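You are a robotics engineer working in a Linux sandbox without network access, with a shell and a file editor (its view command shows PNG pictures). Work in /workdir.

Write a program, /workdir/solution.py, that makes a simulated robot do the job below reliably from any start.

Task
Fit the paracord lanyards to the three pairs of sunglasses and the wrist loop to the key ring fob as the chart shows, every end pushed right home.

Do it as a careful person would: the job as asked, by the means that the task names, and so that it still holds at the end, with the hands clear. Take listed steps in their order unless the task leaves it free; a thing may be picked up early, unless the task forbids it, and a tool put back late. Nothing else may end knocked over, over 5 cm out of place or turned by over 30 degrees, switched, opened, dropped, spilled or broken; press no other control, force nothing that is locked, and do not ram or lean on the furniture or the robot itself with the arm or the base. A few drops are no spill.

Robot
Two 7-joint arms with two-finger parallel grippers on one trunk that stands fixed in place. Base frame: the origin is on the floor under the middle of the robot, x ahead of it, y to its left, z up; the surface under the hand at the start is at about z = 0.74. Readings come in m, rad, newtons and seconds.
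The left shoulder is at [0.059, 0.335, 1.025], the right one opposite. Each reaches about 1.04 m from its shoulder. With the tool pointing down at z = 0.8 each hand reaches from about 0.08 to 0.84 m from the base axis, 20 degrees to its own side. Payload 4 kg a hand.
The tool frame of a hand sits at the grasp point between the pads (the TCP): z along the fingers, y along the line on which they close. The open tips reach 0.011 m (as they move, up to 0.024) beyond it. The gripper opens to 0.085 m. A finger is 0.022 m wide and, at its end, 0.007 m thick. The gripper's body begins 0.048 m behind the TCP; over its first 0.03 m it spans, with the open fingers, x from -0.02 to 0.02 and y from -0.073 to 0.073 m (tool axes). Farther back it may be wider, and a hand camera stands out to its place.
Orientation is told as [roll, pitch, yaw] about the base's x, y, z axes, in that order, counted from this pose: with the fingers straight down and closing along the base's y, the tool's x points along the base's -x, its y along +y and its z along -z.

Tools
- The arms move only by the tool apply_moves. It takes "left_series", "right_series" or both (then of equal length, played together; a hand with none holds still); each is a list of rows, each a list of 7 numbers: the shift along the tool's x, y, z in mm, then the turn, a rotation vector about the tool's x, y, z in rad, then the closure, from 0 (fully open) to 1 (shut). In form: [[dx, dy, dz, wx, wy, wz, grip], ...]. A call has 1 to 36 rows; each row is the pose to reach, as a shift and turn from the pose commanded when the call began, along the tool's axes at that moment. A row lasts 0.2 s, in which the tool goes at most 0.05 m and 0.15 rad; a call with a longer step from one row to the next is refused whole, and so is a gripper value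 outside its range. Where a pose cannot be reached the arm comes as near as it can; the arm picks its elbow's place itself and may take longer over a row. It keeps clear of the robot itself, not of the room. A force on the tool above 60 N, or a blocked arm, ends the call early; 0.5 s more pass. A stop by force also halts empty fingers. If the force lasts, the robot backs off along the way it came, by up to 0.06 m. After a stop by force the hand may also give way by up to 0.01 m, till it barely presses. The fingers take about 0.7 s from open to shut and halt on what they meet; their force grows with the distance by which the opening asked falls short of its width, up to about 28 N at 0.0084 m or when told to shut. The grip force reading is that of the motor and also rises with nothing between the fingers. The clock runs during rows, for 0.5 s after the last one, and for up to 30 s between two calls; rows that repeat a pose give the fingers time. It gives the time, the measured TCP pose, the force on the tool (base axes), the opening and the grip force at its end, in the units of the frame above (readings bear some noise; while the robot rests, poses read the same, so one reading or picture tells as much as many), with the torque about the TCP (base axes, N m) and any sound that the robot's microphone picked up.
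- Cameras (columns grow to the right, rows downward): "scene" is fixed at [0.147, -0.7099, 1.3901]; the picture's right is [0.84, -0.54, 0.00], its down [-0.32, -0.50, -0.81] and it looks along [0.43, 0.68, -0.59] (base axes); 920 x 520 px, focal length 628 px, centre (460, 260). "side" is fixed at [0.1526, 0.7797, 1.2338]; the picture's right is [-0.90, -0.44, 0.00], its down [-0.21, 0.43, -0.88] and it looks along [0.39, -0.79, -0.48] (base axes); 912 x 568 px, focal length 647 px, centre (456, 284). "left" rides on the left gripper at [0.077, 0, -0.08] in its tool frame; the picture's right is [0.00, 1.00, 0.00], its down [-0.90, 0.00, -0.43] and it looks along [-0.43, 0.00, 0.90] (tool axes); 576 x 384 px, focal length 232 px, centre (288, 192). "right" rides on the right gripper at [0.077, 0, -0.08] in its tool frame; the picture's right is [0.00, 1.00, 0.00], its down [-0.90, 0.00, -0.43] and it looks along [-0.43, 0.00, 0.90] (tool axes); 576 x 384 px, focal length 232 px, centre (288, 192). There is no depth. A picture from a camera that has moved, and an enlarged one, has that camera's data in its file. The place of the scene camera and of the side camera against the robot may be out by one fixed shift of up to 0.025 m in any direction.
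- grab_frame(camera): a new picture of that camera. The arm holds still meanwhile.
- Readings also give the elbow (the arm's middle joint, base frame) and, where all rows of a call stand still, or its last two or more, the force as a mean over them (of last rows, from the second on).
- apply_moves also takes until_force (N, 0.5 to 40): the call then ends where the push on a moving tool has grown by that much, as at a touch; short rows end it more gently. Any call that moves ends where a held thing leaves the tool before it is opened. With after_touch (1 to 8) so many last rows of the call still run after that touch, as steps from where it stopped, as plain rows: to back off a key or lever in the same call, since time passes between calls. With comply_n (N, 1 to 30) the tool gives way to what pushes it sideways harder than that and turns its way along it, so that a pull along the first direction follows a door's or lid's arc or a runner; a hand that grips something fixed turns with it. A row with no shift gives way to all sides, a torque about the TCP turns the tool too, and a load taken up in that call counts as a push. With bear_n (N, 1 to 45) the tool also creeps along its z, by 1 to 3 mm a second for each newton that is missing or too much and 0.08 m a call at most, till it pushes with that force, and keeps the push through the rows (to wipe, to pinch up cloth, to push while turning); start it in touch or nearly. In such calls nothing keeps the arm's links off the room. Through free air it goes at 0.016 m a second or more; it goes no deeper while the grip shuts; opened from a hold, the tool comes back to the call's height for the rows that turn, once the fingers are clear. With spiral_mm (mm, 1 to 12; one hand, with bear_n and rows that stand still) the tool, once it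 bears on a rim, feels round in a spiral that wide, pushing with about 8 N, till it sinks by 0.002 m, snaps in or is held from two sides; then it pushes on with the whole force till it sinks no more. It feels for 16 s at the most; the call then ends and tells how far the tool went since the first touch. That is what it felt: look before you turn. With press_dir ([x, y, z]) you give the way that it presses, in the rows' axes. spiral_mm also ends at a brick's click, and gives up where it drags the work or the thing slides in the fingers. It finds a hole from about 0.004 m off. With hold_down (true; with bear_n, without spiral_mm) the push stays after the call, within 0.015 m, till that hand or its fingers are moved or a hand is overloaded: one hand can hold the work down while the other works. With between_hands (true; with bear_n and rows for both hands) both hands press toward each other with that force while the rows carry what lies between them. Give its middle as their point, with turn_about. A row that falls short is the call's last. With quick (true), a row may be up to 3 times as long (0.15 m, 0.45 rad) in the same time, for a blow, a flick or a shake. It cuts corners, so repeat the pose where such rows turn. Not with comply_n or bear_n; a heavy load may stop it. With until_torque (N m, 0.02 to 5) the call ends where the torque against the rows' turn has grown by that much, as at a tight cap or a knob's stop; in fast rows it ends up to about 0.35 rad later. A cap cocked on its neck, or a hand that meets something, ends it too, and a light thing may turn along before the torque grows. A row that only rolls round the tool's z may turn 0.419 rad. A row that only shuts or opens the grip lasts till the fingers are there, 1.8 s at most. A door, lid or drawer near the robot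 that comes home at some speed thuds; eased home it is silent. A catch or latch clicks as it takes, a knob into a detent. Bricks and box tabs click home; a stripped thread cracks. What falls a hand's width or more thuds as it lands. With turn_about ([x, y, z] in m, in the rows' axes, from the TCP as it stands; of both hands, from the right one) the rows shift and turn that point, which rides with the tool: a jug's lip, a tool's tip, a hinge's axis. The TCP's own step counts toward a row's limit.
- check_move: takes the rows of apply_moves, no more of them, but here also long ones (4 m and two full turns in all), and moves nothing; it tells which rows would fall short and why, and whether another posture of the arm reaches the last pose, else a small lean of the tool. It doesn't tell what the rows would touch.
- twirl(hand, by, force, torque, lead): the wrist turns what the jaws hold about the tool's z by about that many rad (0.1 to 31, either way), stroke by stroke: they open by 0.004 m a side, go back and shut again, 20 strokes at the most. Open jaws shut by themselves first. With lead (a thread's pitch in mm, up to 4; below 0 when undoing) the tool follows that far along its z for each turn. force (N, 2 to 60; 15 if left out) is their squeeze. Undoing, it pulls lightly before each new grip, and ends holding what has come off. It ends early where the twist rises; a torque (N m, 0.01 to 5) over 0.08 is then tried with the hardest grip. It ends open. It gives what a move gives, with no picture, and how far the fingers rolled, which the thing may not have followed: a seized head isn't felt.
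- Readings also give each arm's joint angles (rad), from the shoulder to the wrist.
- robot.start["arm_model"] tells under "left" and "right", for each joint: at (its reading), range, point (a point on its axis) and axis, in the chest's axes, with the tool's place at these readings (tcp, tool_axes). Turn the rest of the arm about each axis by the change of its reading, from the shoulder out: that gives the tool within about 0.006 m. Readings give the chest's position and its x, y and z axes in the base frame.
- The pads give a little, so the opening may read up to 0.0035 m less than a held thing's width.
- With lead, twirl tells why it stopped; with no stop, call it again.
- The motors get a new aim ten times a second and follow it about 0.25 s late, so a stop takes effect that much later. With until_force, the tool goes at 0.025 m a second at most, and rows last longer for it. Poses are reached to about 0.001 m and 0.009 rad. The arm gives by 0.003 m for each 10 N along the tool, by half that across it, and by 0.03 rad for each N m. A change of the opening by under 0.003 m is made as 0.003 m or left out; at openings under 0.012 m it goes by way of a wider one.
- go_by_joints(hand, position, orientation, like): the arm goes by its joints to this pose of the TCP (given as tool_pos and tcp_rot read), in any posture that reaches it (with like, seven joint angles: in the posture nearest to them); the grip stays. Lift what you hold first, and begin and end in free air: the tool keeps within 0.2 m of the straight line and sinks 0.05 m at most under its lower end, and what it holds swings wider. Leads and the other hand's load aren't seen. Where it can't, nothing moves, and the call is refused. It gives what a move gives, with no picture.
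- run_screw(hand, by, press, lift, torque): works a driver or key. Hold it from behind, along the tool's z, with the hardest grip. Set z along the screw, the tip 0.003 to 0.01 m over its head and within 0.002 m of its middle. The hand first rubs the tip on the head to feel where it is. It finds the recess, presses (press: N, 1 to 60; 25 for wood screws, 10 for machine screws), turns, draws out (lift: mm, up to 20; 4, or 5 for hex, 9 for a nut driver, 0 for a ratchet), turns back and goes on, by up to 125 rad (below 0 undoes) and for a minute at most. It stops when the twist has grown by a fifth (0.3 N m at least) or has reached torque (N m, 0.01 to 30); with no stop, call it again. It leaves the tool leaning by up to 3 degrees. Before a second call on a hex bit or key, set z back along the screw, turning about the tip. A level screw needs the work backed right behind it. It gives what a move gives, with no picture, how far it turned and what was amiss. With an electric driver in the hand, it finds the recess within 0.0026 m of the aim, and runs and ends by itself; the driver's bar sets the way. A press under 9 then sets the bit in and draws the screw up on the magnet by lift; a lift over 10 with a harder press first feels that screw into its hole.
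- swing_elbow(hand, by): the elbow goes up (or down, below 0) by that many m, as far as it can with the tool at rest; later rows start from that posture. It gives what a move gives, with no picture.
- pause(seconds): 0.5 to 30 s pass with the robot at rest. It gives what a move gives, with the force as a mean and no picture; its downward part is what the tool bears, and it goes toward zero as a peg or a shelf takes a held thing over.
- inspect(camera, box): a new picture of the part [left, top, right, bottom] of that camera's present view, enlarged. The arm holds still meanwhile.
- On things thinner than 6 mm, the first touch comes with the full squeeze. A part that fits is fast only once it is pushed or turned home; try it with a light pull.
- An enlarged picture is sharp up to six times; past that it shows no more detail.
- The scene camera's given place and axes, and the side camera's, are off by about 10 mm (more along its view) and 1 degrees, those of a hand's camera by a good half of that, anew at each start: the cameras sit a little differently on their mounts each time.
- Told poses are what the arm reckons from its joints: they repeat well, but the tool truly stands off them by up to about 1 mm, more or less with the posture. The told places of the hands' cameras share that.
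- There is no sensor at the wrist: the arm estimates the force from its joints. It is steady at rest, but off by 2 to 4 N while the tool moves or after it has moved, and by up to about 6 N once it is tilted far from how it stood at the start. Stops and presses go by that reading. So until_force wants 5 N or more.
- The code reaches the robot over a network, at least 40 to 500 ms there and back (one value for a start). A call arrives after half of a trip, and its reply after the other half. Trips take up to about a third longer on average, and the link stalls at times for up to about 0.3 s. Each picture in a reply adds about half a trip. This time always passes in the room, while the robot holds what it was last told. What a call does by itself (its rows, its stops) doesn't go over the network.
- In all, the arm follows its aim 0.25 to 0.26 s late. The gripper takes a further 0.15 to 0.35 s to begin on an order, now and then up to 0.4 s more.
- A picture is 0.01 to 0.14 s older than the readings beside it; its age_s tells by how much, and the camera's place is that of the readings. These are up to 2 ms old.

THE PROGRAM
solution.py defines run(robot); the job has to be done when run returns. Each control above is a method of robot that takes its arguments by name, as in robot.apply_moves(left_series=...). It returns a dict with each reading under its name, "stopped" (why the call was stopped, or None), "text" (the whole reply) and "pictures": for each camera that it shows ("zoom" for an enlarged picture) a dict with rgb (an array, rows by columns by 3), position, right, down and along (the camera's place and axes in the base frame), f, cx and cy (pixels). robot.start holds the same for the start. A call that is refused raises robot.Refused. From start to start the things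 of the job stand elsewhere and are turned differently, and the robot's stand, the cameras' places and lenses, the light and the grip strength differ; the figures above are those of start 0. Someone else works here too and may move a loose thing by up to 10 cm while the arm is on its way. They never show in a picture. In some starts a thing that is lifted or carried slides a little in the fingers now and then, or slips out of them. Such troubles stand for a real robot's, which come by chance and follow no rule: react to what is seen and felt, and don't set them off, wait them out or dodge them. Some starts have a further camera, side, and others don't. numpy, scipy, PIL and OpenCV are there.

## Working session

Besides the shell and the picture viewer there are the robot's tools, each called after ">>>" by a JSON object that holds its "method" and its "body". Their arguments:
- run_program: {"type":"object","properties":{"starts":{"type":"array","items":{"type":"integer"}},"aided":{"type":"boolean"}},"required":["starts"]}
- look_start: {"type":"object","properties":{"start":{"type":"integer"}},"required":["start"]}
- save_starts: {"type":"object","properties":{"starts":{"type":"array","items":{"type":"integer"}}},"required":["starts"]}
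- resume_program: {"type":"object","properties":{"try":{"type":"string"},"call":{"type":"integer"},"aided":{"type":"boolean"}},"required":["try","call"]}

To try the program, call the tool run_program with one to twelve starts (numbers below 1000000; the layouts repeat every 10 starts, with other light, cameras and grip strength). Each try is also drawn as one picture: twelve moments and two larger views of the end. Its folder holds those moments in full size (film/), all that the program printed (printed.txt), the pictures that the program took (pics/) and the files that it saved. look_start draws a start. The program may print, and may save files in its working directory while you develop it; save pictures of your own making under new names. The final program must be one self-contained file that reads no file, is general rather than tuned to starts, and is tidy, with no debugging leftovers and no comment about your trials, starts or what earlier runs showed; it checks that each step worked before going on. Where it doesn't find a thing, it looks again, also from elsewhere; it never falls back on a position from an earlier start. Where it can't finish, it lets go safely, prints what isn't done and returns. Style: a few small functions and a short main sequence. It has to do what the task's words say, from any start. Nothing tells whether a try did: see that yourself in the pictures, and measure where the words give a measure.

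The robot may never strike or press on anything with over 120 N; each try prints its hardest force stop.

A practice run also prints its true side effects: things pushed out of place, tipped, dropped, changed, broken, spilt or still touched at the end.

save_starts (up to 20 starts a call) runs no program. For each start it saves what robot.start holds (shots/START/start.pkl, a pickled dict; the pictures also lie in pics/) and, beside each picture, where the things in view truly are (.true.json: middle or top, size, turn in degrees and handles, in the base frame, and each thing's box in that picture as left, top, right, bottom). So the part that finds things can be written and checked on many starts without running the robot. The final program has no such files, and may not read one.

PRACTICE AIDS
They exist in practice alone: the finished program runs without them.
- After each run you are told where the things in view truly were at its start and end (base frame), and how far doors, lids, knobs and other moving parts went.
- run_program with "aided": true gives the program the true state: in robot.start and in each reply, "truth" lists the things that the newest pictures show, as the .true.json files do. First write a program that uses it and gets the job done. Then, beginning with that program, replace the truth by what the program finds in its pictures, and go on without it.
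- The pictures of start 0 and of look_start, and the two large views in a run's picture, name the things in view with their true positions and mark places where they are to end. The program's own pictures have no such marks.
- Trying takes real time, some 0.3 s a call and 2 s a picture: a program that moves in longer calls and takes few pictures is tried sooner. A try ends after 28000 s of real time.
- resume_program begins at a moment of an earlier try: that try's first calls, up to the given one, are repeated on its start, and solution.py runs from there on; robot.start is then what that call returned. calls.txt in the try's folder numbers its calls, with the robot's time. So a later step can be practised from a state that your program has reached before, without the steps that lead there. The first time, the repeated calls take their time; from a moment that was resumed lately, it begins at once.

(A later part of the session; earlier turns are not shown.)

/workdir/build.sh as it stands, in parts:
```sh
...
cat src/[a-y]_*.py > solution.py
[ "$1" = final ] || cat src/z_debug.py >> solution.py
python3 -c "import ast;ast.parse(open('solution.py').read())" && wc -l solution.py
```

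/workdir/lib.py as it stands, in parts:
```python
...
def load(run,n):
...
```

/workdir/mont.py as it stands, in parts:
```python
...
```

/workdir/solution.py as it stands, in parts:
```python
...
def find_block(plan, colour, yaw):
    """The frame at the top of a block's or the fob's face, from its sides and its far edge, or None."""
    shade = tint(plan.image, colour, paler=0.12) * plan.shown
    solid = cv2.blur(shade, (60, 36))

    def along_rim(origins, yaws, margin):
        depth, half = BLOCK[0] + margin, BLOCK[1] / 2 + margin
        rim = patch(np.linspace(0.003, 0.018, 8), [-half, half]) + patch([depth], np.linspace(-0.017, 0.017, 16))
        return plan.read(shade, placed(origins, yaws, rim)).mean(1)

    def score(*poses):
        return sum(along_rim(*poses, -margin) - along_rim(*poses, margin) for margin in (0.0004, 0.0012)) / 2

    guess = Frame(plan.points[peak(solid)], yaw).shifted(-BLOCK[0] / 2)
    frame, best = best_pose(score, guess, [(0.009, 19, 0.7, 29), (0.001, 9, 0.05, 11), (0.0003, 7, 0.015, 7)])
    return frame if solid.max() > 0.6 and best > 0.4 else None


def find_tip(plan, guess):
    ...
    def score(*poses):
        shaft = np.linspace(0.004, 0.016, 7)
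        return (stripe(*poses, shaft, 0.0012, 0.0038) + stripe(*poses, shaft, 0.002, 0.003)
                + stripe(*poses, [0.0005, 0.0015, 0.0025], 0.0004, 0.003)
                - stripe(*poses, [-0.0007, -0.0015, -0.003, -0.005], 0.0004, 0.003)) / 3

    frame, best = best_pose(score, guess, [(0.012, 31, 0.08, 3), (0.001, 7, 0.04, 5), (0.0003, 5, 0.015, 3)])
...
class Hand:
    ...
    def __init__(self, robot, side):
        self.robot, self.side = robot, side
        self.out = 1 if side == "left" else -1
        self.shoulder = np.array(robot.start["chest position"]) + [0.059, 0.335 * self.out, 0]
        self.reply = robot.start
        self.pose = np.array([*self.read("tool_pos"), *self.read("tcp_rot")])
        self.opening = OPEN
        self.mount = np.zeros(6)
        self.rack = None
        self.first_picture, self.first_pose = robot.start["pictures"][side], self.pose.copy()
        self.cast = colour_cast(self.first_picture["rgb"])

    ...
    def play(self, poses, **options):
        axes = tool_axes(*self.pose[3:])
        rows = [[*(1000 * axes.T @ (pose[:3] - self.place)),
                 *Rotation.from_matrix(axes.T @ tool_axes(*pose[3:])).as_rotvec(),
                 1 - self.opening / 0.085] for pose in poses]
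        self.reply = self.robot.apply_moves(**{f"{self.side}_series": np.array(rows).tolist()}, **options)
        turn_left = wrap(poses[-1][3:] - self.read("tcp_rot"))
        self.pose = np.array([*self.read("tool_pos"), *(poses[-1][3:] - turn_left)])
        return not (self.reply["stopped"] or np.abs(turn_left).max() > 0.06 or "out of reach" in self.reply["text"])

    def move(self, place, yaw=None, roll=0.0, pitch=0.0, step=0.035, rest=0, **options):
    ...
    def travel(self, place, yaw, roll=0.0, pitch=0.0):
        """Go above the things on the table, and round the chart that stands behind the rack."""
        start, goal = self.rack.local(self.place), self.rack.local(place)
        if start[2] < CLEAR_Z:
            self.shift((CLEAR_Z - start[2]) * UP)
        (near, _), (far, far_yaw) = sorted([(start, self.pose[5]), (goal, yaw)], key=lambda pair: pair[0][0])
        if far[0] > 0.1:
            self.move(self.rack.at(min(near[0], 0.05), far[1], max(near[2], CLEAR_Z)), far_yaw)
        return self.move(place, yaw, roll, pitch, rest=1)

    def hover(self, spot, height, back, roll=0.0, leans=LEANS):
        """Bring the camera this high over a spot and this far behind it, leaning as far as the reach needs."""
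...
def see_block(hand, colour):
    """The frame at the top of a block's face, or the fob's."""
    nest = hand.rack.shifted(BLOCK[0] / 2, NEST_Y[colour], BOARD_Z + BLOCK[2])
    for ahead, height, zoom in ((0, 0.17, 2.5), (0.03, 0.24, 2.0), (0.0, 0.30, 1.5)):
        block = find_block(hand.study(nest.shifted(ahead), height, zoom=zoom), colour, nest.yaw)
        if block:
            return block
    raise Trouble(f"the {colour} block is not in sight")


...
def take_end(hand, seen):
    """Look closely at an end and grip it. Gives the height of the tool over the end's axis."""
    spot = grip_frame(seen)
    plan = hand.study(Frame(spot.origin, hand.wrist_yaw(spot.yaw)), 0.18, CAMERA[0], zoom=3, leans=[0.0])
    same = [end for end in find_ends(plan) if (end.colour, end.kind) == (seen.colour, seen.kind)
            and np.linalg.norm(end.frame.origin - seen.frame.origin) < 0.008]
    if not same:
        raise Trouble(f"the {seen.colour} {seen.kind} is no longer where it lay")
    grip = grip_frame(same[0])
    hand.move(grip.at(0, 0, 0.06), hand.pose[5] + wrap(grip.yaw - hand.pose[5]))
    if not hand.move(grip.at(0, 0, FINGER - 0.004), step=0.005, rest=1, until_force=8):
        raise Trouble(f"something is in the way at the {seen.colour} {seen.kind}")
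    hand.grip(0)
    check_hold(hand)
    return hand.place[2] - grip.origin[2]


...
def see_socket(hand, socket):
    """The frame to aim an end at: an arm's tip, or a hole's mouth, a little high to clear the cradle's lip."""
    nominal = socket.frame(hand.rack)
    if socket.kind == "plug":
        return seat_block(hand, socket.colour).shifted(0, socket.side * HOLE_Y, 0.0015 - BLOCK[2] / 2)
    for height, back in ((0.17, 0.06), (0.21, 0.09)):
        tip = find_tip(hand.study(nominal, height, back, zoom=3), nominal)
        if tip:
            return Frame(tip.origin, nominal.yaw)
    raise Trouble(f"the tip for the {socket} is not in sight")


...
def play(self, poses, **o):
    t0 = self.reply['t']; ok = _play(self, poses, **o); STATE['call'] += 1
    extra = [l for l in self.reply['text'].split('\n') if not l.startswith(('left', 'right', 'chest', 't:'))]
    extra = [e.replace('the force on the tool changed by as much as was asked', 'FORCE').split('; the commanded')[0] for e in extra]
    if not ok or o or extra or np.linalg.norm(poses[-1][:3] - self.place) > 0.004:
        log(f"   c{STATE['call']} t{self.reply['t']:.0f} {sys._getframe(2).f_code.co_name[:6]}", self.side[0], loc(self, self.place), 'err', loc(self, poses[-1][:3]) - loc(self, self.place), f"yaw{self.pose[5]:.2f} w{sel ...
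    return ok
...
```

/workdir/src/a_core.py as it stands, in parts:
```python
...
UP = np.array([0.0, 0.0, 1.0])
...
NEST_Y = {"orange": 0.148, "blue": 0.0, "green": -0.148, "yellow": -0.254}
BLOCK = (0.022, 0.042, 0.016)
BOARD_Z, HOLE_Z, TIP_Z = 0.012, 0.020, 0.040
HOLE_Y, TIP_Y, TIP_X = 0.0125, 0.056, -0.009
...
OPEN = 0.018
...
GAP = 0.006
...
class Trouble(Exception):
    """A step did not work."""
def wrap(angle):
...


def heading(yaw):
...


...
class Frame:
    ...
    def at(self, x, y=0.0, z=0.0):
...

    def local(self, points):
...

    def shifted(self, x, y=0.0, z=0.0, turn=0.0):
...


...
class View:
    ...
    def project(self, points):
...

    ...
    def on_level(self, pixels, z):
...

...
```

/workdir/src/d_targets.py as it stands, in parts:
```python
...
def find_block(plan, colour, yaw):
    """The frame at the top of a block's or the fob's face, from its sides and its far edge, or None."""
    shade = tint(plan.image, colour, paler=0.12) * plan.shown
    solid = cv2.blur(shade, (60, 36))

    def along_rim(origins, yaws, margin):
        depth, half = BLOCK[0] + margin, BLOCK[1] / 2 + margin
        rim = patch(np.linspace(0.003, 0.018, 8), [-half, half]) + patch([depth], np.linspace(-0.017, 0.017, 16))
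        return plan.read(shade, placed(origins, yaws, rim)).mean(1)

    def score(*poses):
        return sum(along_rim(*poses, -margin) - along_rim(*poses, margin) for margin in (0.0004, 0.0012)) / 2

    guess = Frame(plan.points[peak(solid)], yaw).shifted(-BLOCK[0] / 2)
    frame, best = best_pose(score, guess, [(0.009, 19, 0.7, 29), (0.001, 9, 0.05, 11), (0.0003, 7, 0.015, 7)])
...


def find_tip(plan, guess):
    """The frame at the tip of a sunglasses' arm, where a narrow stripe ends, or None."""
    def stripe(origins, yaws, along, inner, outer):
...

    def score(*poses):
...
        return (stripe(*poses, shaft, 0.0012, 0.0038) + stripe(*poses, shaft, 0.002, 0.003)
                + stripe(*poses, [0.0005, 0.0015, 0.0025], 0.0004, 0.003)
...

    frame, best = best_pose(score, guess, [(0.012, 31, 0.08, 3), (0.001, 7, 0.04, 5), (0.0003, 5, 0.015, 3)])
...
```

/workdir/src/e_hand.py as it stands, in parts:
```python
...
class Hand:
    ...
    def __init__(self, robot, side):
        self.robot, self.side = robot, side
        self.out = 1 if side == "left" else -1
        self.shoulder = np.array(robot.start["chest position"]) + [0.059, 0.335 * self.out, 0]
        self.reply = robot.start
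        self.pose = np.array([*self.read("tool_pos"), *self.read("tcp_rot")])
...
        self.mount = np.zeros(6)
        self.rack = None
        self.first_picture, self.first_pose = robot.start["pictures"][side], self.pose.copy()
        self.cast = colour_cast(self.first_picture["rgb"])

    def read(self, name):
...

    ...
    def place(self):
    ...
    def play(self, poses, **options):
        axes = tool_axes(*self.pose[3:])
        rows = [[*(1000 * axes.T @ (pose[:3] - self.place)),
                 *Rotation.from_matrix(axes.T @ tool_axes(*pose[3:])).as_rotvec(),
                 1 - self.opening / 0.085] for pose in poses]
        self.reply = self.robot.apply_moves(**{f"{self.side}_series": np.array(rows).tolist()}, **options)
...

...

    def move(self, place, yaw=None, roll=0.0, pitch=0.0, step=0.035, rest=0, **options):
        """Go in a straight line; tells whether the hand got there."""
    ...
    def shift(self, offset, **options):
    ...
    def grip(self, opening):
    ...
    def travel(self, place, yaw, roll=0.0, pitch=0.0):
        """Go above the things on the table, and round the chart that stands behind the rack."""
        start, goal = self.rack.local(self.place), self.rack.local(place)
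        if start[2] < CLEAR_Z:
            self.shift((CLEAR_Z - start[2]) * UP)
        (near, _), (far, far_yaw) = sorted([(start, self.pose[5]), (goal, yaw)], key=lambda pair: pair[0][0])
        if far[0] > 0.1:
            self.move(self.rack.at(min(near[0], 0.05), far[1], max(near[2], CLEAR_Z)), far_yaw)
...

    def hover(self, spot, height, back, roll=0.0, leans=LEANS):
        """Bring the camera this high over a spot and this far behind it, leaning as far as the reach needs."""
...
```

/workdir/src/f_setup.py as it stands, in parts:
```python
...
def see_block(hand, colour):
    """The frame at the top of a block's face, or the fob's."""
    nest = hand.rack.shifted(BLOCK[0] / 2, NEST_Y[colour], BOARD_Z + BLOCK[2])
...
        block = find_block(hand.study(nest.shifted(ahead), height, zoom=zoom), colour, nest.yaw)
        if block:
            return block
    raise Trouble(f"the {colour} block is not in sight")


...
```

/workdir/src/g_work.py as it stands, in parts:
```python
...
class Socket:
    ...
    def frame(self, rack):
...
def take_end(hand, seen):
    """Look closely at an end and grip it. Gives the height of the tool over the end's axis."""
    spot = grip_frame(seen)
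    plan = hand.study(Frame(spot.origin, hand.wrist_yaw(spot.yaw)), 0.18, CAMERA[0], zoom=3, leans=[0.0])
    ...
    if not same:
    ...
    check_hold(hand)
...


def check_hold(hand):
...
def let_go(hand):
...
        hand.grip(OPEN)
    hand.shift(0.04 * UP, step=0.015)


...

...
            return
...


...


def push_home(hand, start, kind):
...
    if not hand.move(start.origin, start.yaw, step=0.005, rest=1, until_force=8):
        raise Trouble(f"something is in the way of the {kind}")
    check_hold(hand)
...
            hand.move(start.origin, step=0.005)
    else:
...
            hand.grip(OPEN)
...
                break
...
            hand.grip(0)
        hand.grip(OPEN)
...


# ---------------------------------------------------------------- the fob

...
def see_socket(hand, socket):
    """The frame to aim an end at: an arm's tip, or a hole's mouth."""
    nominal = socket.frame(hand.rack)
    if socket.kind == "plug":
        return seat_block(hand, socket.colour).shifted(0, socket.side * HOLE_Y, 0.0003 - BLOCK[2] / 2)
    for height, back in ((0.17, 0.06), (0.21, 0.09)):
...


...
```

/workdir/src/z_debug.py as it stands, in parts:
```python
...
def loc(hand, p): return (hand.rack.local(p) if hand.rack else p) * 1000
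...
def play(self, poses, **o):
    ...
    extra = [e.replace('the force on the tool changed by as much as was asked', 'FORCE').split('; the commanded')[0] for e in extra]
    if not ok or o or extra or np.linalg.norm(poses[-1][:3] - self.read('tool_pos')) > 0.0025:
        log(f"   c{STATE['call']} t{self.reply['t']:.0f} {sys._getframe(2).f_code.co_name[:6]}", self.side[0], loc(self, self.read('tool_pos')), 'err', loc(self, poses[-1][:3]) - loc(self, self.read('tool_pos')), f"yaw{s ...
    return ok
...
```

>>> {"method": "resume_program", "body": {"try": "018_start3", "call": 260}}

```text
start 3: the program ran to its end; ended at 425 s after 9 calls; force stops 0; side effects: key fob is still touched; picture: runs/020_start3/film.png
truly, at the start (base frame, m): orange lanyard cord middle [0.601, 0.336, 0.743]; orange cord sleeve middle [0.749, 0.344, 0.746], turned -95.0 degrees; orange cord plug middle [0.452, 0.329, 0.746], turned -86.0 degrees; orange lanyard cord middle [0.502, 0.382, 0.743]; orange cord plug middle [0.353, 0.385, 0.746], turned -91.0 degrees; orange cord sleeve middle [0.652, 0.379, 0.746], turned -90.0 degrees; blue lanyard cord middle [0.536, 0.358, 0.744]; blue cord sleeve middle [0.658, 0.403, 0.749], turned 4.0 degrees; blue cord plug middle [0.389, 0.349, 0.746], turned -78.0 degrees; blue lanyard cord middle [0.538, 0.292, 0.743]; blue cord plug middle [0.389, 0.292, 0.746], turned -90.0 degrees; blue cord sleeve middle [0.688, 0.29, 0.746], turned -90.0 degrees; green lanyard cord middle [0.515, -0.248, 0.743]; green cord sleeve middle [0.665, -0.257, 0.746], turned -94.0 degrees; green cord plug middle [0.366, -0.237, 0.746], turned -94.0 degrees; green lanyard cord middle [0.641, -0.291, 0.743]
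truly, at the end (base frame, m): orange lanyard cord middle [0.396, 0.247, 0.751]; orange cord sleeve middle [0.466, 0.267, 0.78], turned 81.0 degrees; orange cord plug middle [0.471, 0.223, 0.76], turned 91.0 degrees; orange lanyard cord middle [0.395, 0.172, 0.752]; orange cord plug middle [0.471, 0.198, 0.76], turned 107.0 degrees; orange cord sleeve middle [0.464, 0.155, 0.779], turned -90.0 degrees; blue lanyard cord middle [0.395, 0.1, 0.752]; blue cord sleeve middle [0.467, 0.12, 0.78], turned 88.0 degrees; blue cord plug middle [0.471, 0.075, 0.76], turned 91.0 degrees; blue lanyard cord middle [0.403, 0.036, 0.751]; blue cord plug middle [0.471, 0.05, 0.76], turned 90.0 degrees; blue cord sleeve middle [0.464, 0.008, 0.78], turned 91.0 degrees; green lanyard cord middle [0.515, -0.248, 0.743]; green cord sleeve middle [0.665, -0.257, 0.746], turned -94.0 degrees; green cord plug middle [0.366, -0.237, 0.746], turned -94.0 degrees; green lanyard cord middle [0.641, -0.291, 0.743]
0.0 [ 531.5 -200.1  790.6]
```

```bash
cd /workdir && python3 mont.py v/m.png 2 0.9 runs/020_start3/x_* runs/020_start3/y_*
```

```text
(no output)
```

View /workdir/v/m.png

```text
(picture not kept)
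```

```bash
cd /workdir && python3 - <<'EOF'
import re
def sub(f, a, b):
    s=open(f).read(); assert s.count(a)==1,(f,a,s.count(a)); open(f,'w').write(s.replace(a,b))
f='src/e_hand.py'
sub(f,'''        turn_left = wrap(poses[-1][3:] - self.read("tcp_rot"))
        self.pose = np.array([*self.read("tool_pos"), *(poses[-1][3:] - turn_left)])
        return not (self.reply["stopped"] or np.abs(turn_left).max() > 0.06 or "out of reach" in self.reply["text"])
''','''        self.pose = np.array(poses[-1])
        self.snapped |= "snap" in self.reply["text"]
        arrived = not (self.reply["stopped"] or np.abs(self.lag()[3:]).max() > 0.08 or "out of reach" in self.reply["text"])
        if not arrived:
            self.pose -= self.lag()
        return arrived

    def lag(self):
        """The commanded pose less the measured one."""
        return np.array([*(self.place - self.read("tool_pos")), *wrap(self.pose[3:] - self.read("tcp_rot"))])
''')
sub(f,'''        return self.move(place, yaw, roll, pitch, rest=1)

    def hover''','''        arrived = self.move(place, yaw, roll, pitch, rest=1)
        # A stop leaves the commanded pose unknown; in free air it is the measured one, but for a little noise.
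        lag = self.lag()
        self.pose -= lag * np.where(np.abs(lag) > [0.0015] * 3 + [0.015] * 3, 1.0, 0.3)
        return arrived

    def hover''')
sub(f,'''        self.opening = OPEN
        self.mount''','''        self.opening, self.snapped = OPEN, False
        self.mount''')
f='src/d_targets.py'
sub(f,'''    return frame if solid.max() > 0.6 and best > 0.4 else None''','''    whole = plan.read(plan.shown, frame.at(np.array([[-0.003], [BLOCK[0] + 0.003]]), np.array([[-0.024, 0.024]]))).min()
    return frame if solid.max() > 0.6 and best > 0.4 and whole > 0.99 else None''')
sub(f,'''        shaft = np.linspace(0.004, 0.016, 7)
        return (stripe(*poses, shaft, 0.0012, 0.0038) + stripe(*poses, shaft, 0.002, 0.003)
                + stripe(*poses, [0.0005, 0.0015, 0.0025], 0.0004, 0.003)
                - stripe(*poses, [-0.0007, -0.0015, -0.003, -0.005], 0.0004, 0.003)) / 3
''','''        shaft, before = np.linspace(0.004, 0.016, 7), [-0.0007, -0.0015, -0.003, -0.005, -0.008, -0.011]
        return (stripe(*poses, shaft, 0.0012, 0.0038) + stripe(*poses, shaft, 0.002, 0.003)
                + stripe(*poses, [0.0005, 0.0015, 0.0025], 0.0004, 0.003)
                - np.max([stripe(*poses, before, inner, 0.0035) for inner in (0.0004, 0.0018)], 0)) / 3
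''')
f='src/f_setup.py'
sub(f,'''    for ahead, height, zoom in ((0, 0.17, 2.5), (0.03, 0.24, 2.0), (0.0, 0.30, 1.5)):''','''    for ahead, height, zoom in ((0, 0.17, 2.5), (0.05, 0.19, 2.5), (0.06, 0.28, 1.8), (0.0, 0.30, 1.5)):''')
f='src/g_work.py'
sub(f,'''    return hand.place[2] - grip.origin[2]
''','''    return hand.read("tool_pos")[2] - grip.origin[2]
''')
s=open(f).read()
a=s.index('def push_home'); b=s.index('# ---------------------------------------------------------------- the fob')
s=s[:a]+'''def enter_hole(hand, start):
    """Bring the held plug's pin into its hole, trying round the aim for as long as it meets the face."""
    for y, z in ((0, 0), (0, -1), (0, 1), (1, 0), (-1, 0), (0, -2), (0, 2)):
        aim = start.shifted(0, 0.0015 * y, 0.0015 * z)
        hand.move(aim.origin, step=0.005)
        hand.move(aim.at(GAP + 0.006), step=0.0015, rest=1)
        if aim.local(hand.read("tool_pos"))[0] > GAP + 0.003:
            return
        hand.move(aim.origin, step=0.005)
    raise Trouble("the plug does not find its hole")


def press(hand, yaw):
    """Push the held end straight on till it stands firm, and ease off."""
    if hand.shift(0.05 * heading(yaw), step=0.0014, until_force=20):
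        hand.move(hand.read("tool_pos"), step=0.005)


def push_home(hand, start, kind):
    """Push the held end on from in front of its socket; it is home when it snaps."""
    if not hand.move(start.origin, start.yaw, step=0.005, rest=1, until_force=8):
        raise Trouble(f"something is in the way of the {kind}")
    check_hold(hand)
    hand.snapped = False
    if kind == "sleeve":
        press(hand, start.yaw)
        if not hand.snapped:
            hand.move(start.origin, step=0.005)
    else:
        enter_hole(hand, start)
        for _ in range(3):
            # The plug's shoulder has to clear the cradle's lip.
            hand.shift(0.0012 * UP)
            press(hand, start.yaw)
            hand.grip(OPEN)
            if hand.snapped:
                break
            # Drawing a plug back would drag its block along, so it is gripped afresh where it is.
            hand.move(start.at(GAP + 0.001), step=0.005)
            hand.grip(0)
        hand.grip(OPEN)
    if not hand.snapped:
        raise Trouble(f"the {kind} did not snap home")
    let_go(hand)


'''+s[b:]
open(f,'w').write(s)
sub(f,'''a hole's mouth, a little high to clear the cradle's lip."""''','''a hole's mouth."""''')
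sub(f,'0.0015 - BLOCK[2] / 2)','0.0003 - BLOCK[2] / 2)')
sub(f,'''    hand.grip(OPEN)
    hand.shift(0.04 * UP, step=0.015)
''','''    if hand.opening < OPEN:
        hand.grip(OPEN)
    hand.shift(0.04 * UP, step=0.015)
''')
f='src/z_debug.py'
sub(f,"loc(self, self.place), 'err', loc(self, poses[-1][:3]) - loc(self, self.place)","loc(self, self.read('tool_pos')), 'err', loc(self, poses[-1][:3]) - loc(self, self.read('tool_pos'))")
sub(f,"np.linalg.norm(poses[-1][:3] - self.place) > 0.004","np.linalg.norm(poses[-1][:3] - self.read('tool_pos')) > 0.0025")
sub(f,"""'' if ok else f"NOT OK q={self.read('joint angles')}\"""","""'' if ok or 'FORCE' in str(extra) else f"NOT OK q={self.read('joint angles')}\"""")
EOF
cat > t_tip.py <<'EOF'
from lib import *
ims=[]
for run in sorted(sum((glob.glob(f'runs/{p}*') for p in sys.argv[1:]),[])):
    for f in sorted(glob.glob(run+'/d*see_socket*')):
        n=int(f.split('/d')[-1].split('_')[0]); plan,rack=load(run,n)
        c=rack.local(plan.view.on_level(np.array([288.,192.]),rack.origin[2]+TIP_Z))
        y=min([NEST_Y[k]+s*TIP_Y for k in ('orange','blue','green') for s in (1,-1)],key=lambda y:abs(y-c[1]))
        nominal=rack.shifted(TIP_X,y,TIP_Z); tip=find_tip(plan,nominal)
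        im=plan.view.rgb.copy(); u=plan.view.project(nominal.origin).astype(int)
        if tip:
            px=plan.view.project(tip.at(np.array([-0.006,0,0,0]),np.array([0,0,0.006,-0.006])))
            for k in (0,2,3): cv2.line(im,tuple((px[k]*16).astype(int)),tuple(((px[1]*0.6+px[k]*0.4 if k else px[1])*16).astype(int)),(255,0,255),1,cv2.LINE_AA,4)
        crop=im[max(0,u[1]-60):u[1]+70,u[0]-50:u[0]+50].copy(); crop=cv2.resize(crop,(100,130))
        cv2.putText(crop,f'{run[5:8]}.{run[14:]} {n}',(1,10),0,0.35,(0,0,0),1); ims.append(crop)
while len(ims)%12: ims.append(ims[0]*0)
cv2.imwrite('v/m.png',np.vstack([np.hstack(ims[k:k+12]) for k in range(0,len(ims),12)])[...,::-1])
EOF
python3 t_tip.py 010 011 012 018; ./build.sh
```

```text
1005 solution.py
```

View /workdir/v/m.png

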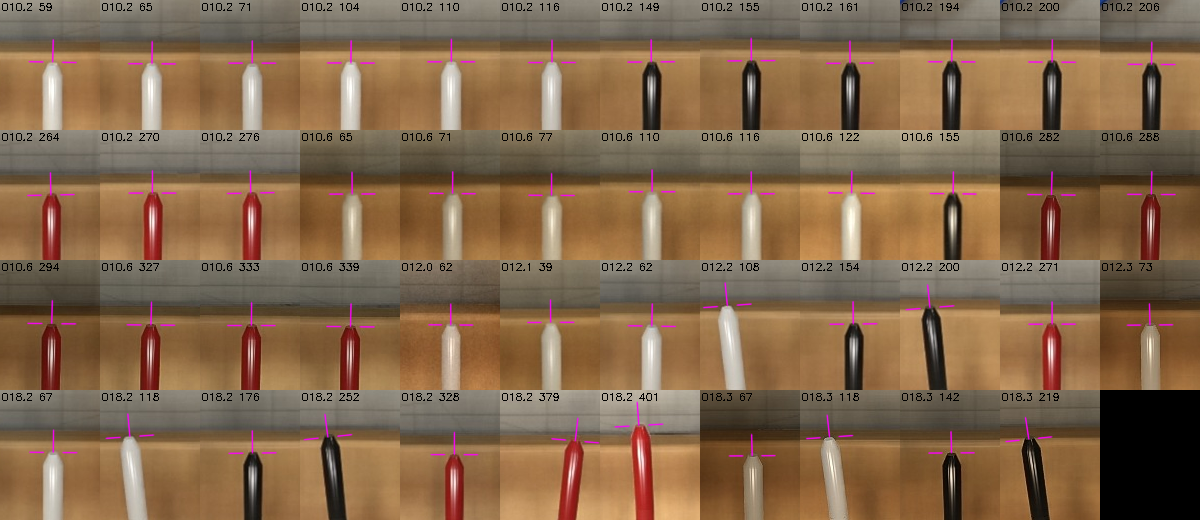

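>>> {"method": "run_program", "body": {"starts": [3,6,7,5]}}

```text
start 3: the program ran to its end; ended at 728 s after 469 calls; force stops 0; side effects: none; picture: runs/021_start3/film.png
truly, at the start (base frame, m): orange lanyard cord middle [0.601, 0.336, 0.743]; orange cord sleeve middle [0.749, 0.344, 0.746], turned -95.0 degrees; orange cord plug middle [0.452, 0.329, 0.746], turned -86.0 degrees; orange lanyard cord middle [0.502, 0.382, 0.743]; orange cord plug middle [0.353, 0.385, 0.746], turned -91.0 degrees; orange cord sleeve middle [0.652, 0.379, 0.746], turned -90.0 degrees; blue lanyard cord middle [0.536, 0.358, 0.744]; blue cord sleeve middle [0.658, 0.403, 0.749], turned 4.0 degrees; blue cord plug middle [0.389, 0.349, 0.746], turned -78.0 degrees; blue lanyard cord middle [0.538, 0.292, 0.743]; blue cord plug middle [0.389, 0.292, 0.746], turned -90.0 degrees; blue cord sleeve middle [0.688, 0.29, 0.746], turned -90.0 degrees; green lanyard cord middle [0.515, -0.248, 0.743]; green cord sleeve middle [0.665, -0.257, 0.746], turned -94.0 degrees; green cord plug middle [0.366, -0.237, 0.746], turned -94.0 degrees; green lanyard cord middle [0.641, -0.291, 0.743]
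truly, at the end (base frame, m): orange lanyard cord middle [0.396, 0.246, 0.751]; orange cord sleeve middle [0.467, 0.268, 0.78], turned -85.0 degrees; orange cord plug middle [0.471, 0.223, 0.76], turned 91.0 degrees; orange lanyard cord middle [0.394, 0.167, 0.753]; orange cord plug middle [0.471, 0.198, 0.76], turned 69.0 degrees; orange cord sleeve middle [0.464, 0.156, 0.78], turned -92.0 degrees; blue lanyard cord middle [0.395, 0.1, 0.752]; blue cord sleeve middle [0.467, 0.12, 0.78], turned 80.0 degrees; blue cord plug middle [0.471, 0.075, 0.76], turned 91.0 degrees; blue lanyard cord middle [0.404, 0.037, 0.751]; blue cord plug middle [0.471, 0.05, 0.76], turned 92.0 degrees; blue cord sleeve middle [0.463, 0.008, 0.78], turned 84.0 degrees; green lanyard cord middle [0.402, -0.063, 0.751]; green cord sleeve middle [0.462, -0.031, 0.78], turned -85.0 degrees; green cord plug middle [0.471, -0.071, 0.76], turned 89.0 degrees; green lanyard cord middle [0.395, -0.125, 0.752]

start 6: the program ran to its end; ended at 806 s after 502 calls; force stops 0; side effects: none; picture: runs/021_start6/film.png
truly, at the start (base frame, m): orange lanyard cord middle [0.736, 0.337, 0.743]; orange cord sleeve middle [0.887, 0.332, 0.746], turned -91.0 degrees; orange cord plug middle [0.587, 0.337, 0.746], turned -91.0 degrees; orange lanyard cord middle [0.665, 0.403, 0.743]; orange cord plug middle [0.516, 0.402, 0.746], turned -90.0 degrees; orange cord sleeve middle [0.816, 0.403, 0.746], turned -90.0 degrees; blue lanyard cord middle [0.612, 0.378, 0.743]; blue cord sleeve middle [0.762, 0.365, 0.746], turned -96.0 degrees; blue cord plug middle [0.464, 0.395, 0.746], turned -96.0 degrees; blue lanyard cord middle [0.67, 0.311, 0.743]; blue cord plug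 middle [0.521, 0.315, 0.746], turned -92.0 degrees; blue cord sleeve middle [0.82, 0.304, 0.746], turned -92.0 degrees; green lanyard cord middle [0.657, -0.299, 0.743]; green cord sleeve middle [0.797, -0.352, 0.746], turned -111.0 degrees; green cord plug middle [0.518, -0.245, 0.746], turned -111.0 degrees; green lanyard cord middle [0.676, -0.301, 0.743]
truly, at the end (base frame, m): orange lanyard cord middle [0.504, 0.185, 0.751]; orange cord sleeve middle [0.563, 0.156, 0.78], turned 60.0 degrees; orange cord plug middle [0.571, 0.197, 0.76], turned 93.0 degrees; orange lanyard cord middle [0.497, 0.234, 0.753]; orange cord plug middle [0.571, 0.223, 0.76], turned 91.0 degrees; orange cord sleeve middle [0.567, 0.268, 0.78], turned 78.0 degrees; blue lanyard cord middle [0.495, 0.1, 0.752]; blue cord sleeve middle [0.567, 0.121, 0.78], turned -84.0 degrees; blue cord plug middle [0.571, 0.075, 0.76], turned 91.0 degrees; blue lanyard cord middle [0.503, 0.037, 0.751]; blue cord plug middle [0.571, 0.049, 0.76], turned 95.0 degrees; blue cord sleeve middle [0.563, 0.009, 0.78], turned 88.0 degrees; green lanyard cord middle [0.501, -0.05, 0.751]; green cord sleeve middle [0.563, -0.03, 0.78], turned 93.0 degrees; green cord plug middle [0.571, -0.072, 0.76], turned 88.0 degrees; green lanyard cord middle [0.496, -0.114, 0.752]

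start 7: the program ran to its end; ended at 446 s after 290 calls; force stops 0; side effects: none; picture: runs/021_start7/film.png
truly, at the start (base frame, m): orange lanyard cord middle [0.682, 0.333, 0.743]; orange cord sleeve middle [0.833, 0.334, 0.746], turned -89.0 degrees; orange cord plug middle [0.533, 0.328, 0.746], turned -89.0 degrees; orange lanyard cord middle [0.717, 0.269, 0.743]; orange cord plug middle [0.568, 0.269, 0.746], turned -91.0 degrees; orange cord sleeve middle [0.867, 0.266, 0.746], turned -91.0 degrees; blue lanyard cord middle [0.668, 0.249, 0.743]; blue cord sleeve middle [0.818, 0.25, 0.746], turned -90.0 degrees; blue cord plug middle [0.519, 0.25, 0.746], turned -90.0 degrees; blue lanyard cord middle [0.682, 0.203, 0.743]; blue cord plug middle [0.533, 0.207, 0.746], turned -92.0 degrees; blue cord sleeve middle [0.833, 0.197, 0.746], turned -92.0 degrees; green lanyard cord middle [0.707, -0.33, 0.743]; green cord sleeve middle [0.858, -0.332, 0.746], turned -91.0 degrees; green cord plug middle [0.558, -0.327, 0.746], turned -91.0 degrees; green lanyard cord middle [0.641, -0.429, 0.743]
truly, at the end (base frame, m): orange lanyard cord middle [0.546, 0.142, 0.752]; orange cord sleeve middle [0.616, 0.167, 0.78], turned -69.0 degrees; orange cord plug middle [0.621, 0.123, 0.76], turned 91.0 degrees; orange lanyard cord middle [0.553, 0.075, 0.751]; orange cord plug middle [0.621, 0.097, 0.76], turned 93.0 degrees; orange cord sleeve middle [0.614, 0.056, 0.78], turned -90.0 degrees; blue lanyard cord middle [0.544, -0.002, 0.752]; blue cord sleeve middle [0.614, 0.017, 0.78], turned 70.0 degrees; blue cord plug middle [0.621, -0.025, 0.76], turned 91.0 degrees; blue lanyard cord middle [0.554, -0.065, 0.751]; blue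 cord plug middle [0.621, -0.05, 0.76], turned 92.0 degrees; blue cord sleeve middle [0.616, -0.095, 0.78], turned 124.0 degrees; green lanyard cord middle [0.707, -0.33, 0.743]; green cord sleeve middle [0.858, -0.332, 0.746], turned -91.0 degrees; green cord plug middle [0.558, -0.327, 0.746], turned -91.0 degrees; green lanyard cord middle [0.641, -0.429, 0.743]
Not done: the blue block is not in sight

start 5: the program ran to its end; ended at 790 s after 515 calls; force stops 0; side effects: none; picture: runs/021_start5/film.png
truly, at the start (base frame, m): orange lanyard cord middle [0.686, 0.344, 0.743]; orange cord sleeve middle [0.836, 0.349, 0.746], turned -87.0 degrees; orange cord plug middle [0.537, 0.335, 0.746], turned -87.0 degrees; orange lanyard cord middle [0.768, 0.277, 0.743]; orange cord plug middle [0.621, 0.303, 0.746], turned -100.0 degrees; orange cord sleeve middle [0.916, 0.25, 0.746], turned -100.0 degrees; blue lanyard cord middle [0.7, 0.242, 0.743]; blue cord sleeve middle [0.85, 0.243, 0.746], turned -90.0 degrees; blue cord plug middle [0.55, 0.243, 0.746], turned -90.0 degrees; blue lanyard cord middle [0.672, 0.202, 0.743]; blue cord plug middle [0.524, 0.212, 0.746], turned -94.0 degrees; blue cord sleeve middle [0.822, 0.19, 0.746], turned -94.0 degrees; green lanyard cord middle [0.839, -0.351, 0.744]; green cord sleeve middle [0.883, -0.44, 0.746], turned -107.0 degrees; green cord plug middle [0.932, -0.297, 0.746], turned 84.0 degrees; green lanyard cord middle [0.691, -0.367, 0.743]
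truly, at the end (base frame, m): orange lanyard cord middle [0.545, 0.147, 0.752]; orange cord sleeve middle [0.616, 0.167, 0.78], turned 15.0 degrees; orange cord plug middle [0.621, 0.123, 0.76], turned 91.0 degrees; orange lanyard cord middle [0.553, 0.083, 0.751]; orange cord plug middle [0.621, 0.097, 0.76], turned 93.0 degrees; orange cord sleeve middle [0.614, 0.055, 0.78], turned 91.0 degrees; blue lanyard cord middle [0.544, -0.002, 0.752]; blue cord sleeve middle [0.614, 0.017, 0.78], turned 73.0 degrees; blue cord plug middle [0.621, -0.025, 0.76], turned 91.0 degrees; blue lanyard cord middle [0.555, -0.065, 0.751]; blue cord plug middle [0.621, -0.05, 0.76], turned 91.0 degrees; blue cord sleeve middle [0.616, -0.095, 0.78], turned 94.0 degrees; green lanyard cord middle [0.52, -0.216, 0.745]; green cord sleeve middle [0.562, -0.252, 0.748], turned 0.0 degrees; green cord plug middle [0.621, -0.197, 0.76], turned -93.0 degrees; green lanyard cord middle [0.544, -0.155, 0.748]
right hand: the sleeve did not snap home
right hand: the sleeve did not snap home
right hand: the sleeve did not snap home
right hand: the sleeve did not snap home
Not done: too many tries
```

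```bash
cd /workdir && python3 mont.py v/m.png 1 0.85 runs/021_start3/end.jpg runs/021_start6/end.jpg runs/021_start5/end.jpg; tail -8 runs/021_start7/log.txt | cut -c1-200; ls runs/021_start7/d2[6-9]*; grep -n "fit_first_end ((left green" runs/021_start5/log.txt | head -1
```

```text
survey [272]
   c274 t428 move r [-80.1 -80.   24. ] err [ -0.1   0.  -24.1] yaw0.03 w18.0 F [ 0.4  0.4 -0.1]  stopped in row 21 (right hand): FORCE
   c276 t430 move r [-17.6 -37.3 114.4] err [55.6 37.3  3.6] yaw0.04 w18.0 F [0.  0.9 0.1] NOT OK q=[ 3.1 -1.3  1.6  1.2  1.3  1.6  2.1]
   c278 t431 move r [-12.3 -36.5 115.2] err [77.9 36.5 26. ] yaw0.04 w18.0 F [ 0.   1.3 -0.1] NOT OK q=[ 3.1 -1.3  1.6  1.2  1.4  1.7  2.1]
   c280 t432 move r [-11.1 -36.3 118. ] err [ 68.8  36.3 111.4] yaw0.04 w18.0 F [0.1 1.1 0.4] NOT OK q=[ 3.1 -1.3  1.6  1.2  1.3  1.6  2.1]
   c282 t433 move r [-10.3 -36.4 121.3] err [ 26.2  36.4 128.3] yaw0.03 w18.0 F [1.7 0.4 0.7] NOT OK q=[ 3.1 -1.3  1.6  1.2  1.3  1.6  2.1]
!! Not done: the blue block is not in sight
cpu 13.804312934
runs/021_start7/d272_add.jpg
runs/021_start7/d277_see_block.jpg
runs/021_start7/d279_see_block.jpg
runs/021_start7/d281_see_block.jpg
runs/021_start7/d283_see_block.jpg
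118:c286 > fit_first_end ((left green sleeve, left green plug))
```

View /workdir/v/m.png

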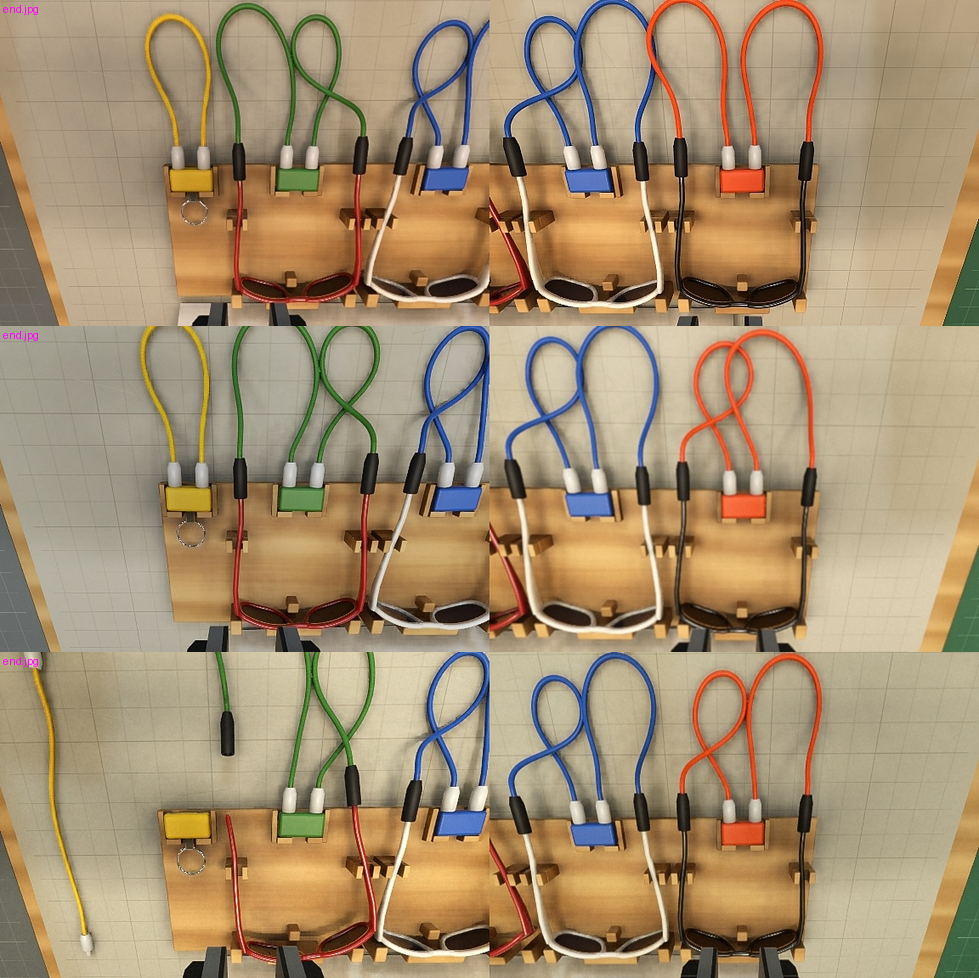

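```bash
cd /workdir && sed -n '118,400p' runs/021_start5/log.txt | grep -v "seat_block\|> see_socket\|take_end" | cut -c1-190 | head -60; grep -n "NOT OK" runs/021_start*/log.txt | cut -c1-200 | grep -v "start7.*c2[78]"
```

```text
c286 > fit_first_end ((left green sleeve, left green plug))
survey [288, 290, 293] gp[ -64 -334]-179/1.00c0.00 yp[-111 -371]176/1.00c0.00 yp[ 137 -387]-3/1.00c0.00X gs[ 198 -317]9/0.84c0.00X
c296 < see_socket F[   0.3 -136.    20.3]0
   c301 t466 move r [ -71.  -334.9   25.3] err [ 0.4 -0.2  0.4] yaw-3.12 w18.5 F [ 0.8 -0.9 -1.3] 
c303 > lay_out (F[ -75. -286.    0.]-90, 272.0, -2.6, 3139.0)
c313 > push_home (F[ -31.2 -136.    39.8]0, plug)
   c314 t488 move r [ -31.2 -135.8   39.1] err [ 0.1 -0.2  0.7] yaw-0.00 w12.0 F [ 0.2  0.5 -0.9] 
   c317 t491 move r [ -22.3 -136.    39.1] err [ 3.2 -0.   0.7] yaw-0.00 w12.0 F [-6.1  0.   1.4] 
   c320 t495 move r [ -22.2 -135.7   38.4] err [ 3.1 -0.3 -0.1] yaw-0.00 w12.0 F [-7.1 -1.3  3. ] 
   c323 t500 move r [ -22.2 -135.6   39.3] err [ 3.1 -0.4  2. ] yaw-0.00 w12.0 F [-6.1 -0.7 -0.9] 
   c326 t504 move r [ -22.2 -134.5   38.5] err [ 3.  -0.   1.3] yaw-0.00 w12.0 F [-6.4 -1.2  1.5] 
   c327 t505 move r [ -22.1 -134.5   38.6] err [ 2.9 -0.   2.4] yaw-0.00 w12.0 F [-5.5 -0.7 -1.1] 
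   c328 t508 move r [ -12.6 -135.    38.5] err [43.4  0.5  2.5] yaw-0.00 w12.0 F [-1.6 -0.8  0.7]  heard: snap stopped in row 16 (right hand): FORCE
c331 < fit_first_end (left green plug, F[ -75. -286.    0.]-90)
c331 > fit_second_end (left green sleeve, left green plug, F[ -75. -286.    0.]-90)
survey [334] yp[-111 -371]179/1.00c0.03X gs[ -68 -274]-91/0.97c0.00
c336 < see_socket F[ -7.7 -92.5  40. ]0
   c340 t524 move r [ -68.8 -287.9   25.5] err [0.4 0.1 0.2] yaw-1.57 w17.6 F [ 0.5  0.2 -0.4] 
c344 > push_home (F[-33.7 -92.5  59.6]0, sleeve)
   c345 t532 move r [-33.4 -92.4  59.3] err [-0.4 -0.1  0.3] yaw-0.00 w12.0 F [ 0.4 -0.9  0.4] 
   c347 t539 move r [ -6.9 -87.6  59.1] err [23.2 -4.8  0.5] yaw0.00 w12.0 F [-2.8 -0.4 -0.5]  heard: snap stopped in row 29 (right hand): FORCE
c349 < fit_second_end left green sleeve
c349 > fit_first_end ((right green plug, right green sleeve))
survey [352, 354, 357] yp[ 137 -386]-3/1.00c0.06X yp[-111 -371]176/1.00c0.00
survey [352, 354, 357, 360] yp[ 137 -386]-3/1.00c0.06X yp[-111 -371]176/1.00c0.00 gp[ 246 -278]18/1.00c0.00X gs[ 242 -398]-20/0.98c0.00X
c360 > fetch_cord (survey, green, F[ -75. -318.    0.]-90)
c360 > take_cord (21 items)
   c363 t560 move r [ 196.4 -389.    34. ] err [-0.8 -0.5  0.6] yaw-0.14 w18.1 F [-0.1 -0.9 -2. ] 
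   c364 t564 move r [ 196.1 -389.5   25.8] err [-0.5  0.  -7.2] yaw-0.14 w18.5 F [-0.1 -0.6 -1.5]  stopped in row 16 (right hand): FORCE
c366 < take_cord P(F[ 202.6 -390.5    6. ]172 s40 p-0.3 c0.26)
c366 > lay_out (F[ -75. -318.    0.]-90, 232.0, -4715.0, -1573.4)
c376 > put_down ()
   c379 t592 move r [ -74.6 -138.1   35.2] err [-0.4  0.4 -9.5] yaw-4.71 w2.7 F [-1.1 -0.6  1.2]  stopped in row 5 (right hand): FORCE
c381 > fit_first_end ((right green plug, right green sleeve))
survey [385, 387, 390] gp[ -73 -292]-88/1.00c0.00 yp[-111 -371]176/1.00c0.00 yp[ 137 -386]-3/1.00c0.00X gs[ -71 -119]-140/0.82c0.29X
c393 < see_socket F[   0.2 -160.9   20.3]0
   c397 t620 move r [ -73.3 -295.9   24.9] err [0.2 0.1 0.8] yaw-1.57 w18.1 F [-0.3 -0.1  0.7] 
c399 > lay_out (F[-115.  -320.9    0. ]-90, 272.0, -2.6, 3139.0)
c408 > push_home (F[ -31.3 -160.9   39.3]0, plug)
   c409 t640 move r [ -30.9 -161.3   38.5] err [-0.4  0.4  0.8] yaw-0.00 w12.0 F [-0.5  0.2 -0.2] 
   c414 t648 move r [ -12.5 -160.5   38.2] err [43.2 -0.4  2.3] yaw-0.00 w12.0 F [-1.6 -0.5 -1.1]  heard: snap stopped in row 16 (right hand): FORCE
c417 < fit_first_end (right green plug, F[-115.  -320.9    0. ]-90)
c417 > fit_second_end (right green sleeve, right green plug, F[-115.  -320.9    0. ]-90)
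survey [420] yp[-111 -372]178/1.00c0.00 gs[ -87 -299]-59/0.97c0.00
c422 < see_socket F[ -11.9 -200.9   40. ]0
   c426 t662 move r [ -81.2 -308.1   25.5] err [-0.1 -0.1  0.2] yaw-1.03 w17.6 F [-0.4  0.3 -1.2] 
c430 > push_home (F[ -37.9 -200.9   59.6]0, sleeve)
   c431 t668 move r [ -37.4 -200.6   59.4] err [-0.5 -0.3  0.2] yaw-0.00 w12.0 F [-0.7 -0.1 -1. ] 
   c433 t674 move r [ -13.3 -202.    58. ] err [25.4  1.   1.6] yaw-0.01 w12.0 F [-4.3 -1.  -0.1]  stopped in row 26 (right hand): FORCE
!! right hand: the sleeve did not snap home
c434 > put_down ()
   c437 t679 move r [ -63.6 -199.6   26.2] err [-1.4 -1.4 -0.5] yaw-0.01 w12.0 F [-0.1 -0.2 -0.4] 
c439 > fit_second_end (right green sleeve, right green plug, F[-115.  -320.9    0. ]-90)
survey [442] yp[-111 -372]177/1.00c0.00 gs[ -75 -200]4/0.97c0.00
c444 < see_socket F[   3.5 -208.8   40. ]0
   c448 t691 move r [ -63.7 -199.2   26. ] err [ 0.4 -0.7 -0.3] yaw0.01 w18.1 F [-0.2 -0.2  0.1] 
c452 > push_home (F[ -22.5 -208.8   60. ]0, sleeve)
   c453 t696 move r [ -23.  -208.3   60.1] err [ 0.5 -0.5 -0.1] yaw-0.00 w12.0 F [ 0.4 -0.7 -1. ] 
   c455 t704 move r [  12.9 -208.9   60.3] err [14.6  0.1 -0.3] yaw0.00 w12.0 F [-2.8 -0.8 -0.7]  stopped in row 35 (right hand): FORCE
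!! right hand: the sleeve did not snap home
runs/021_start6/log.txt:127:   c295 t467 move r [  40.1 -252.8   64.8] err [-29.1  -1.2  -0.1] yaw-1.59 w0.0 F [ 1.3 -0.4 -0.1] NOT OK q=[ 0.2  0.9 -0.2  1.3  0.2  0.9  1.2] stopped in row 1 (right ha
runs/021_start7/log.txt:1:   c12 t24 move r [ 479.7  -59.7 1079.4] err [0.3 9.7 0.6] yaw-0.00 w18.0 F [ 2.2 -0.3  0.2] NOT OK q=[ 3.1 -0.9  1.6  1.2  0.9  1.8  1.9]
```

```bash
cd /workdir && sed -n '122,136p' runs/021_start6/log.txt | cut -c1-300; python3 mont.py v/m.png 3 0.7 runs/021_start5/d336* runs/021_start5/d422* runs/021_start5/d444* runs/021_start5/h346* runs/021_start5/h432* runs/021_start5/h454*; sed -n 1,16p runs/021_start7/calls.txt | tr '\n' ';'
```

```text
survey [281]
   c283 t451 move r [-80.8 -80.   23.9] err [  0.6   0.  -23.8] yaw0.00 w18.2 F [-0.2 -0.4  1.3]  stopped in row 22 (right hand): FORCE
mount [ -4.8  -0.2   7.9 -14.8  11.4  -8.4] rack [574.4  62.4 740.2] -0.12240897103672685
c288 > seat_block (yellow)
   c292 t464 move r [  41.9 -252.8   46.8] err [ 0.1 -0.3 -0.1] yaw-1.60 w32.0 F [0.8 0.7 1.2] 
   c295 t467 move r [  40.1 -252.8   64.8] err [-29.1  -1.2  -0.1] yaw-1.59 w0.0 F [ 1.3 -0.4 -0.1] NOT OK q=[ 0.2  0.9 -0.2  1.3  0.2  0.9  1.2] stopped in row 1 (right hand): the held thing left the tool
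   c296 t472 move r [  40.1 -252.5   50.2] err [ 0.  -0.3 -7.4] yaw-1.59 w0.0 F [ 0.4 -0.3  3.1]  stopped in row 19 (right hand): FORCE
   c303 t485 move r [  49.6 -256.9   47.1] err [-0.  -0.3 -0.4] yaw-1.63 w32.0 F [-0.7 -1.6  1.2] 
   c307 t494 move r [  11.1 -252.9   48.9] err [-0.1 -0.1 -6.2] yaw-1.57 w22.1 F [-1.2  0.6  1.7]  stopped in row 21 (right hand): FORCE
c312 < seat_block F[  -1.  -253.7   28. ]0
c312 > fit_first_end ((left green sleeve, left green plug))
survey [314, 316, 319] yp[ -60 -410]-173/1.00c0.00 gp[ -32 -369]-177/1.00c0.00 gp[ -42 -313]159/1.00c0.00 yp[ 185 -381]6/1.00c0.00X
c319 > see_socket (left green plug)
c319 > seat_block (green)
c322 < seat_block F[   0.3 -147.8   28. ]-0
1 2.4 s apply_moves;2 4.1 s apply_moves;3 6.4 s apply_moves;4 6.5 s grab_frame;5 9.4 s apply_moves;6 11.8 s apply_moves;7 11.8 s grab_frame;8 15.4 s apply_moves;9 17.9 s apply_moves;10 18.0 s grab_frame;11 21.1 s apply_moves;12 24.5 s apply_moves;13 24.6 s grab_frame;14 28.3 s apply_moves;15 31.2 s apply_moves;16 31.2 s grab_frame;
```

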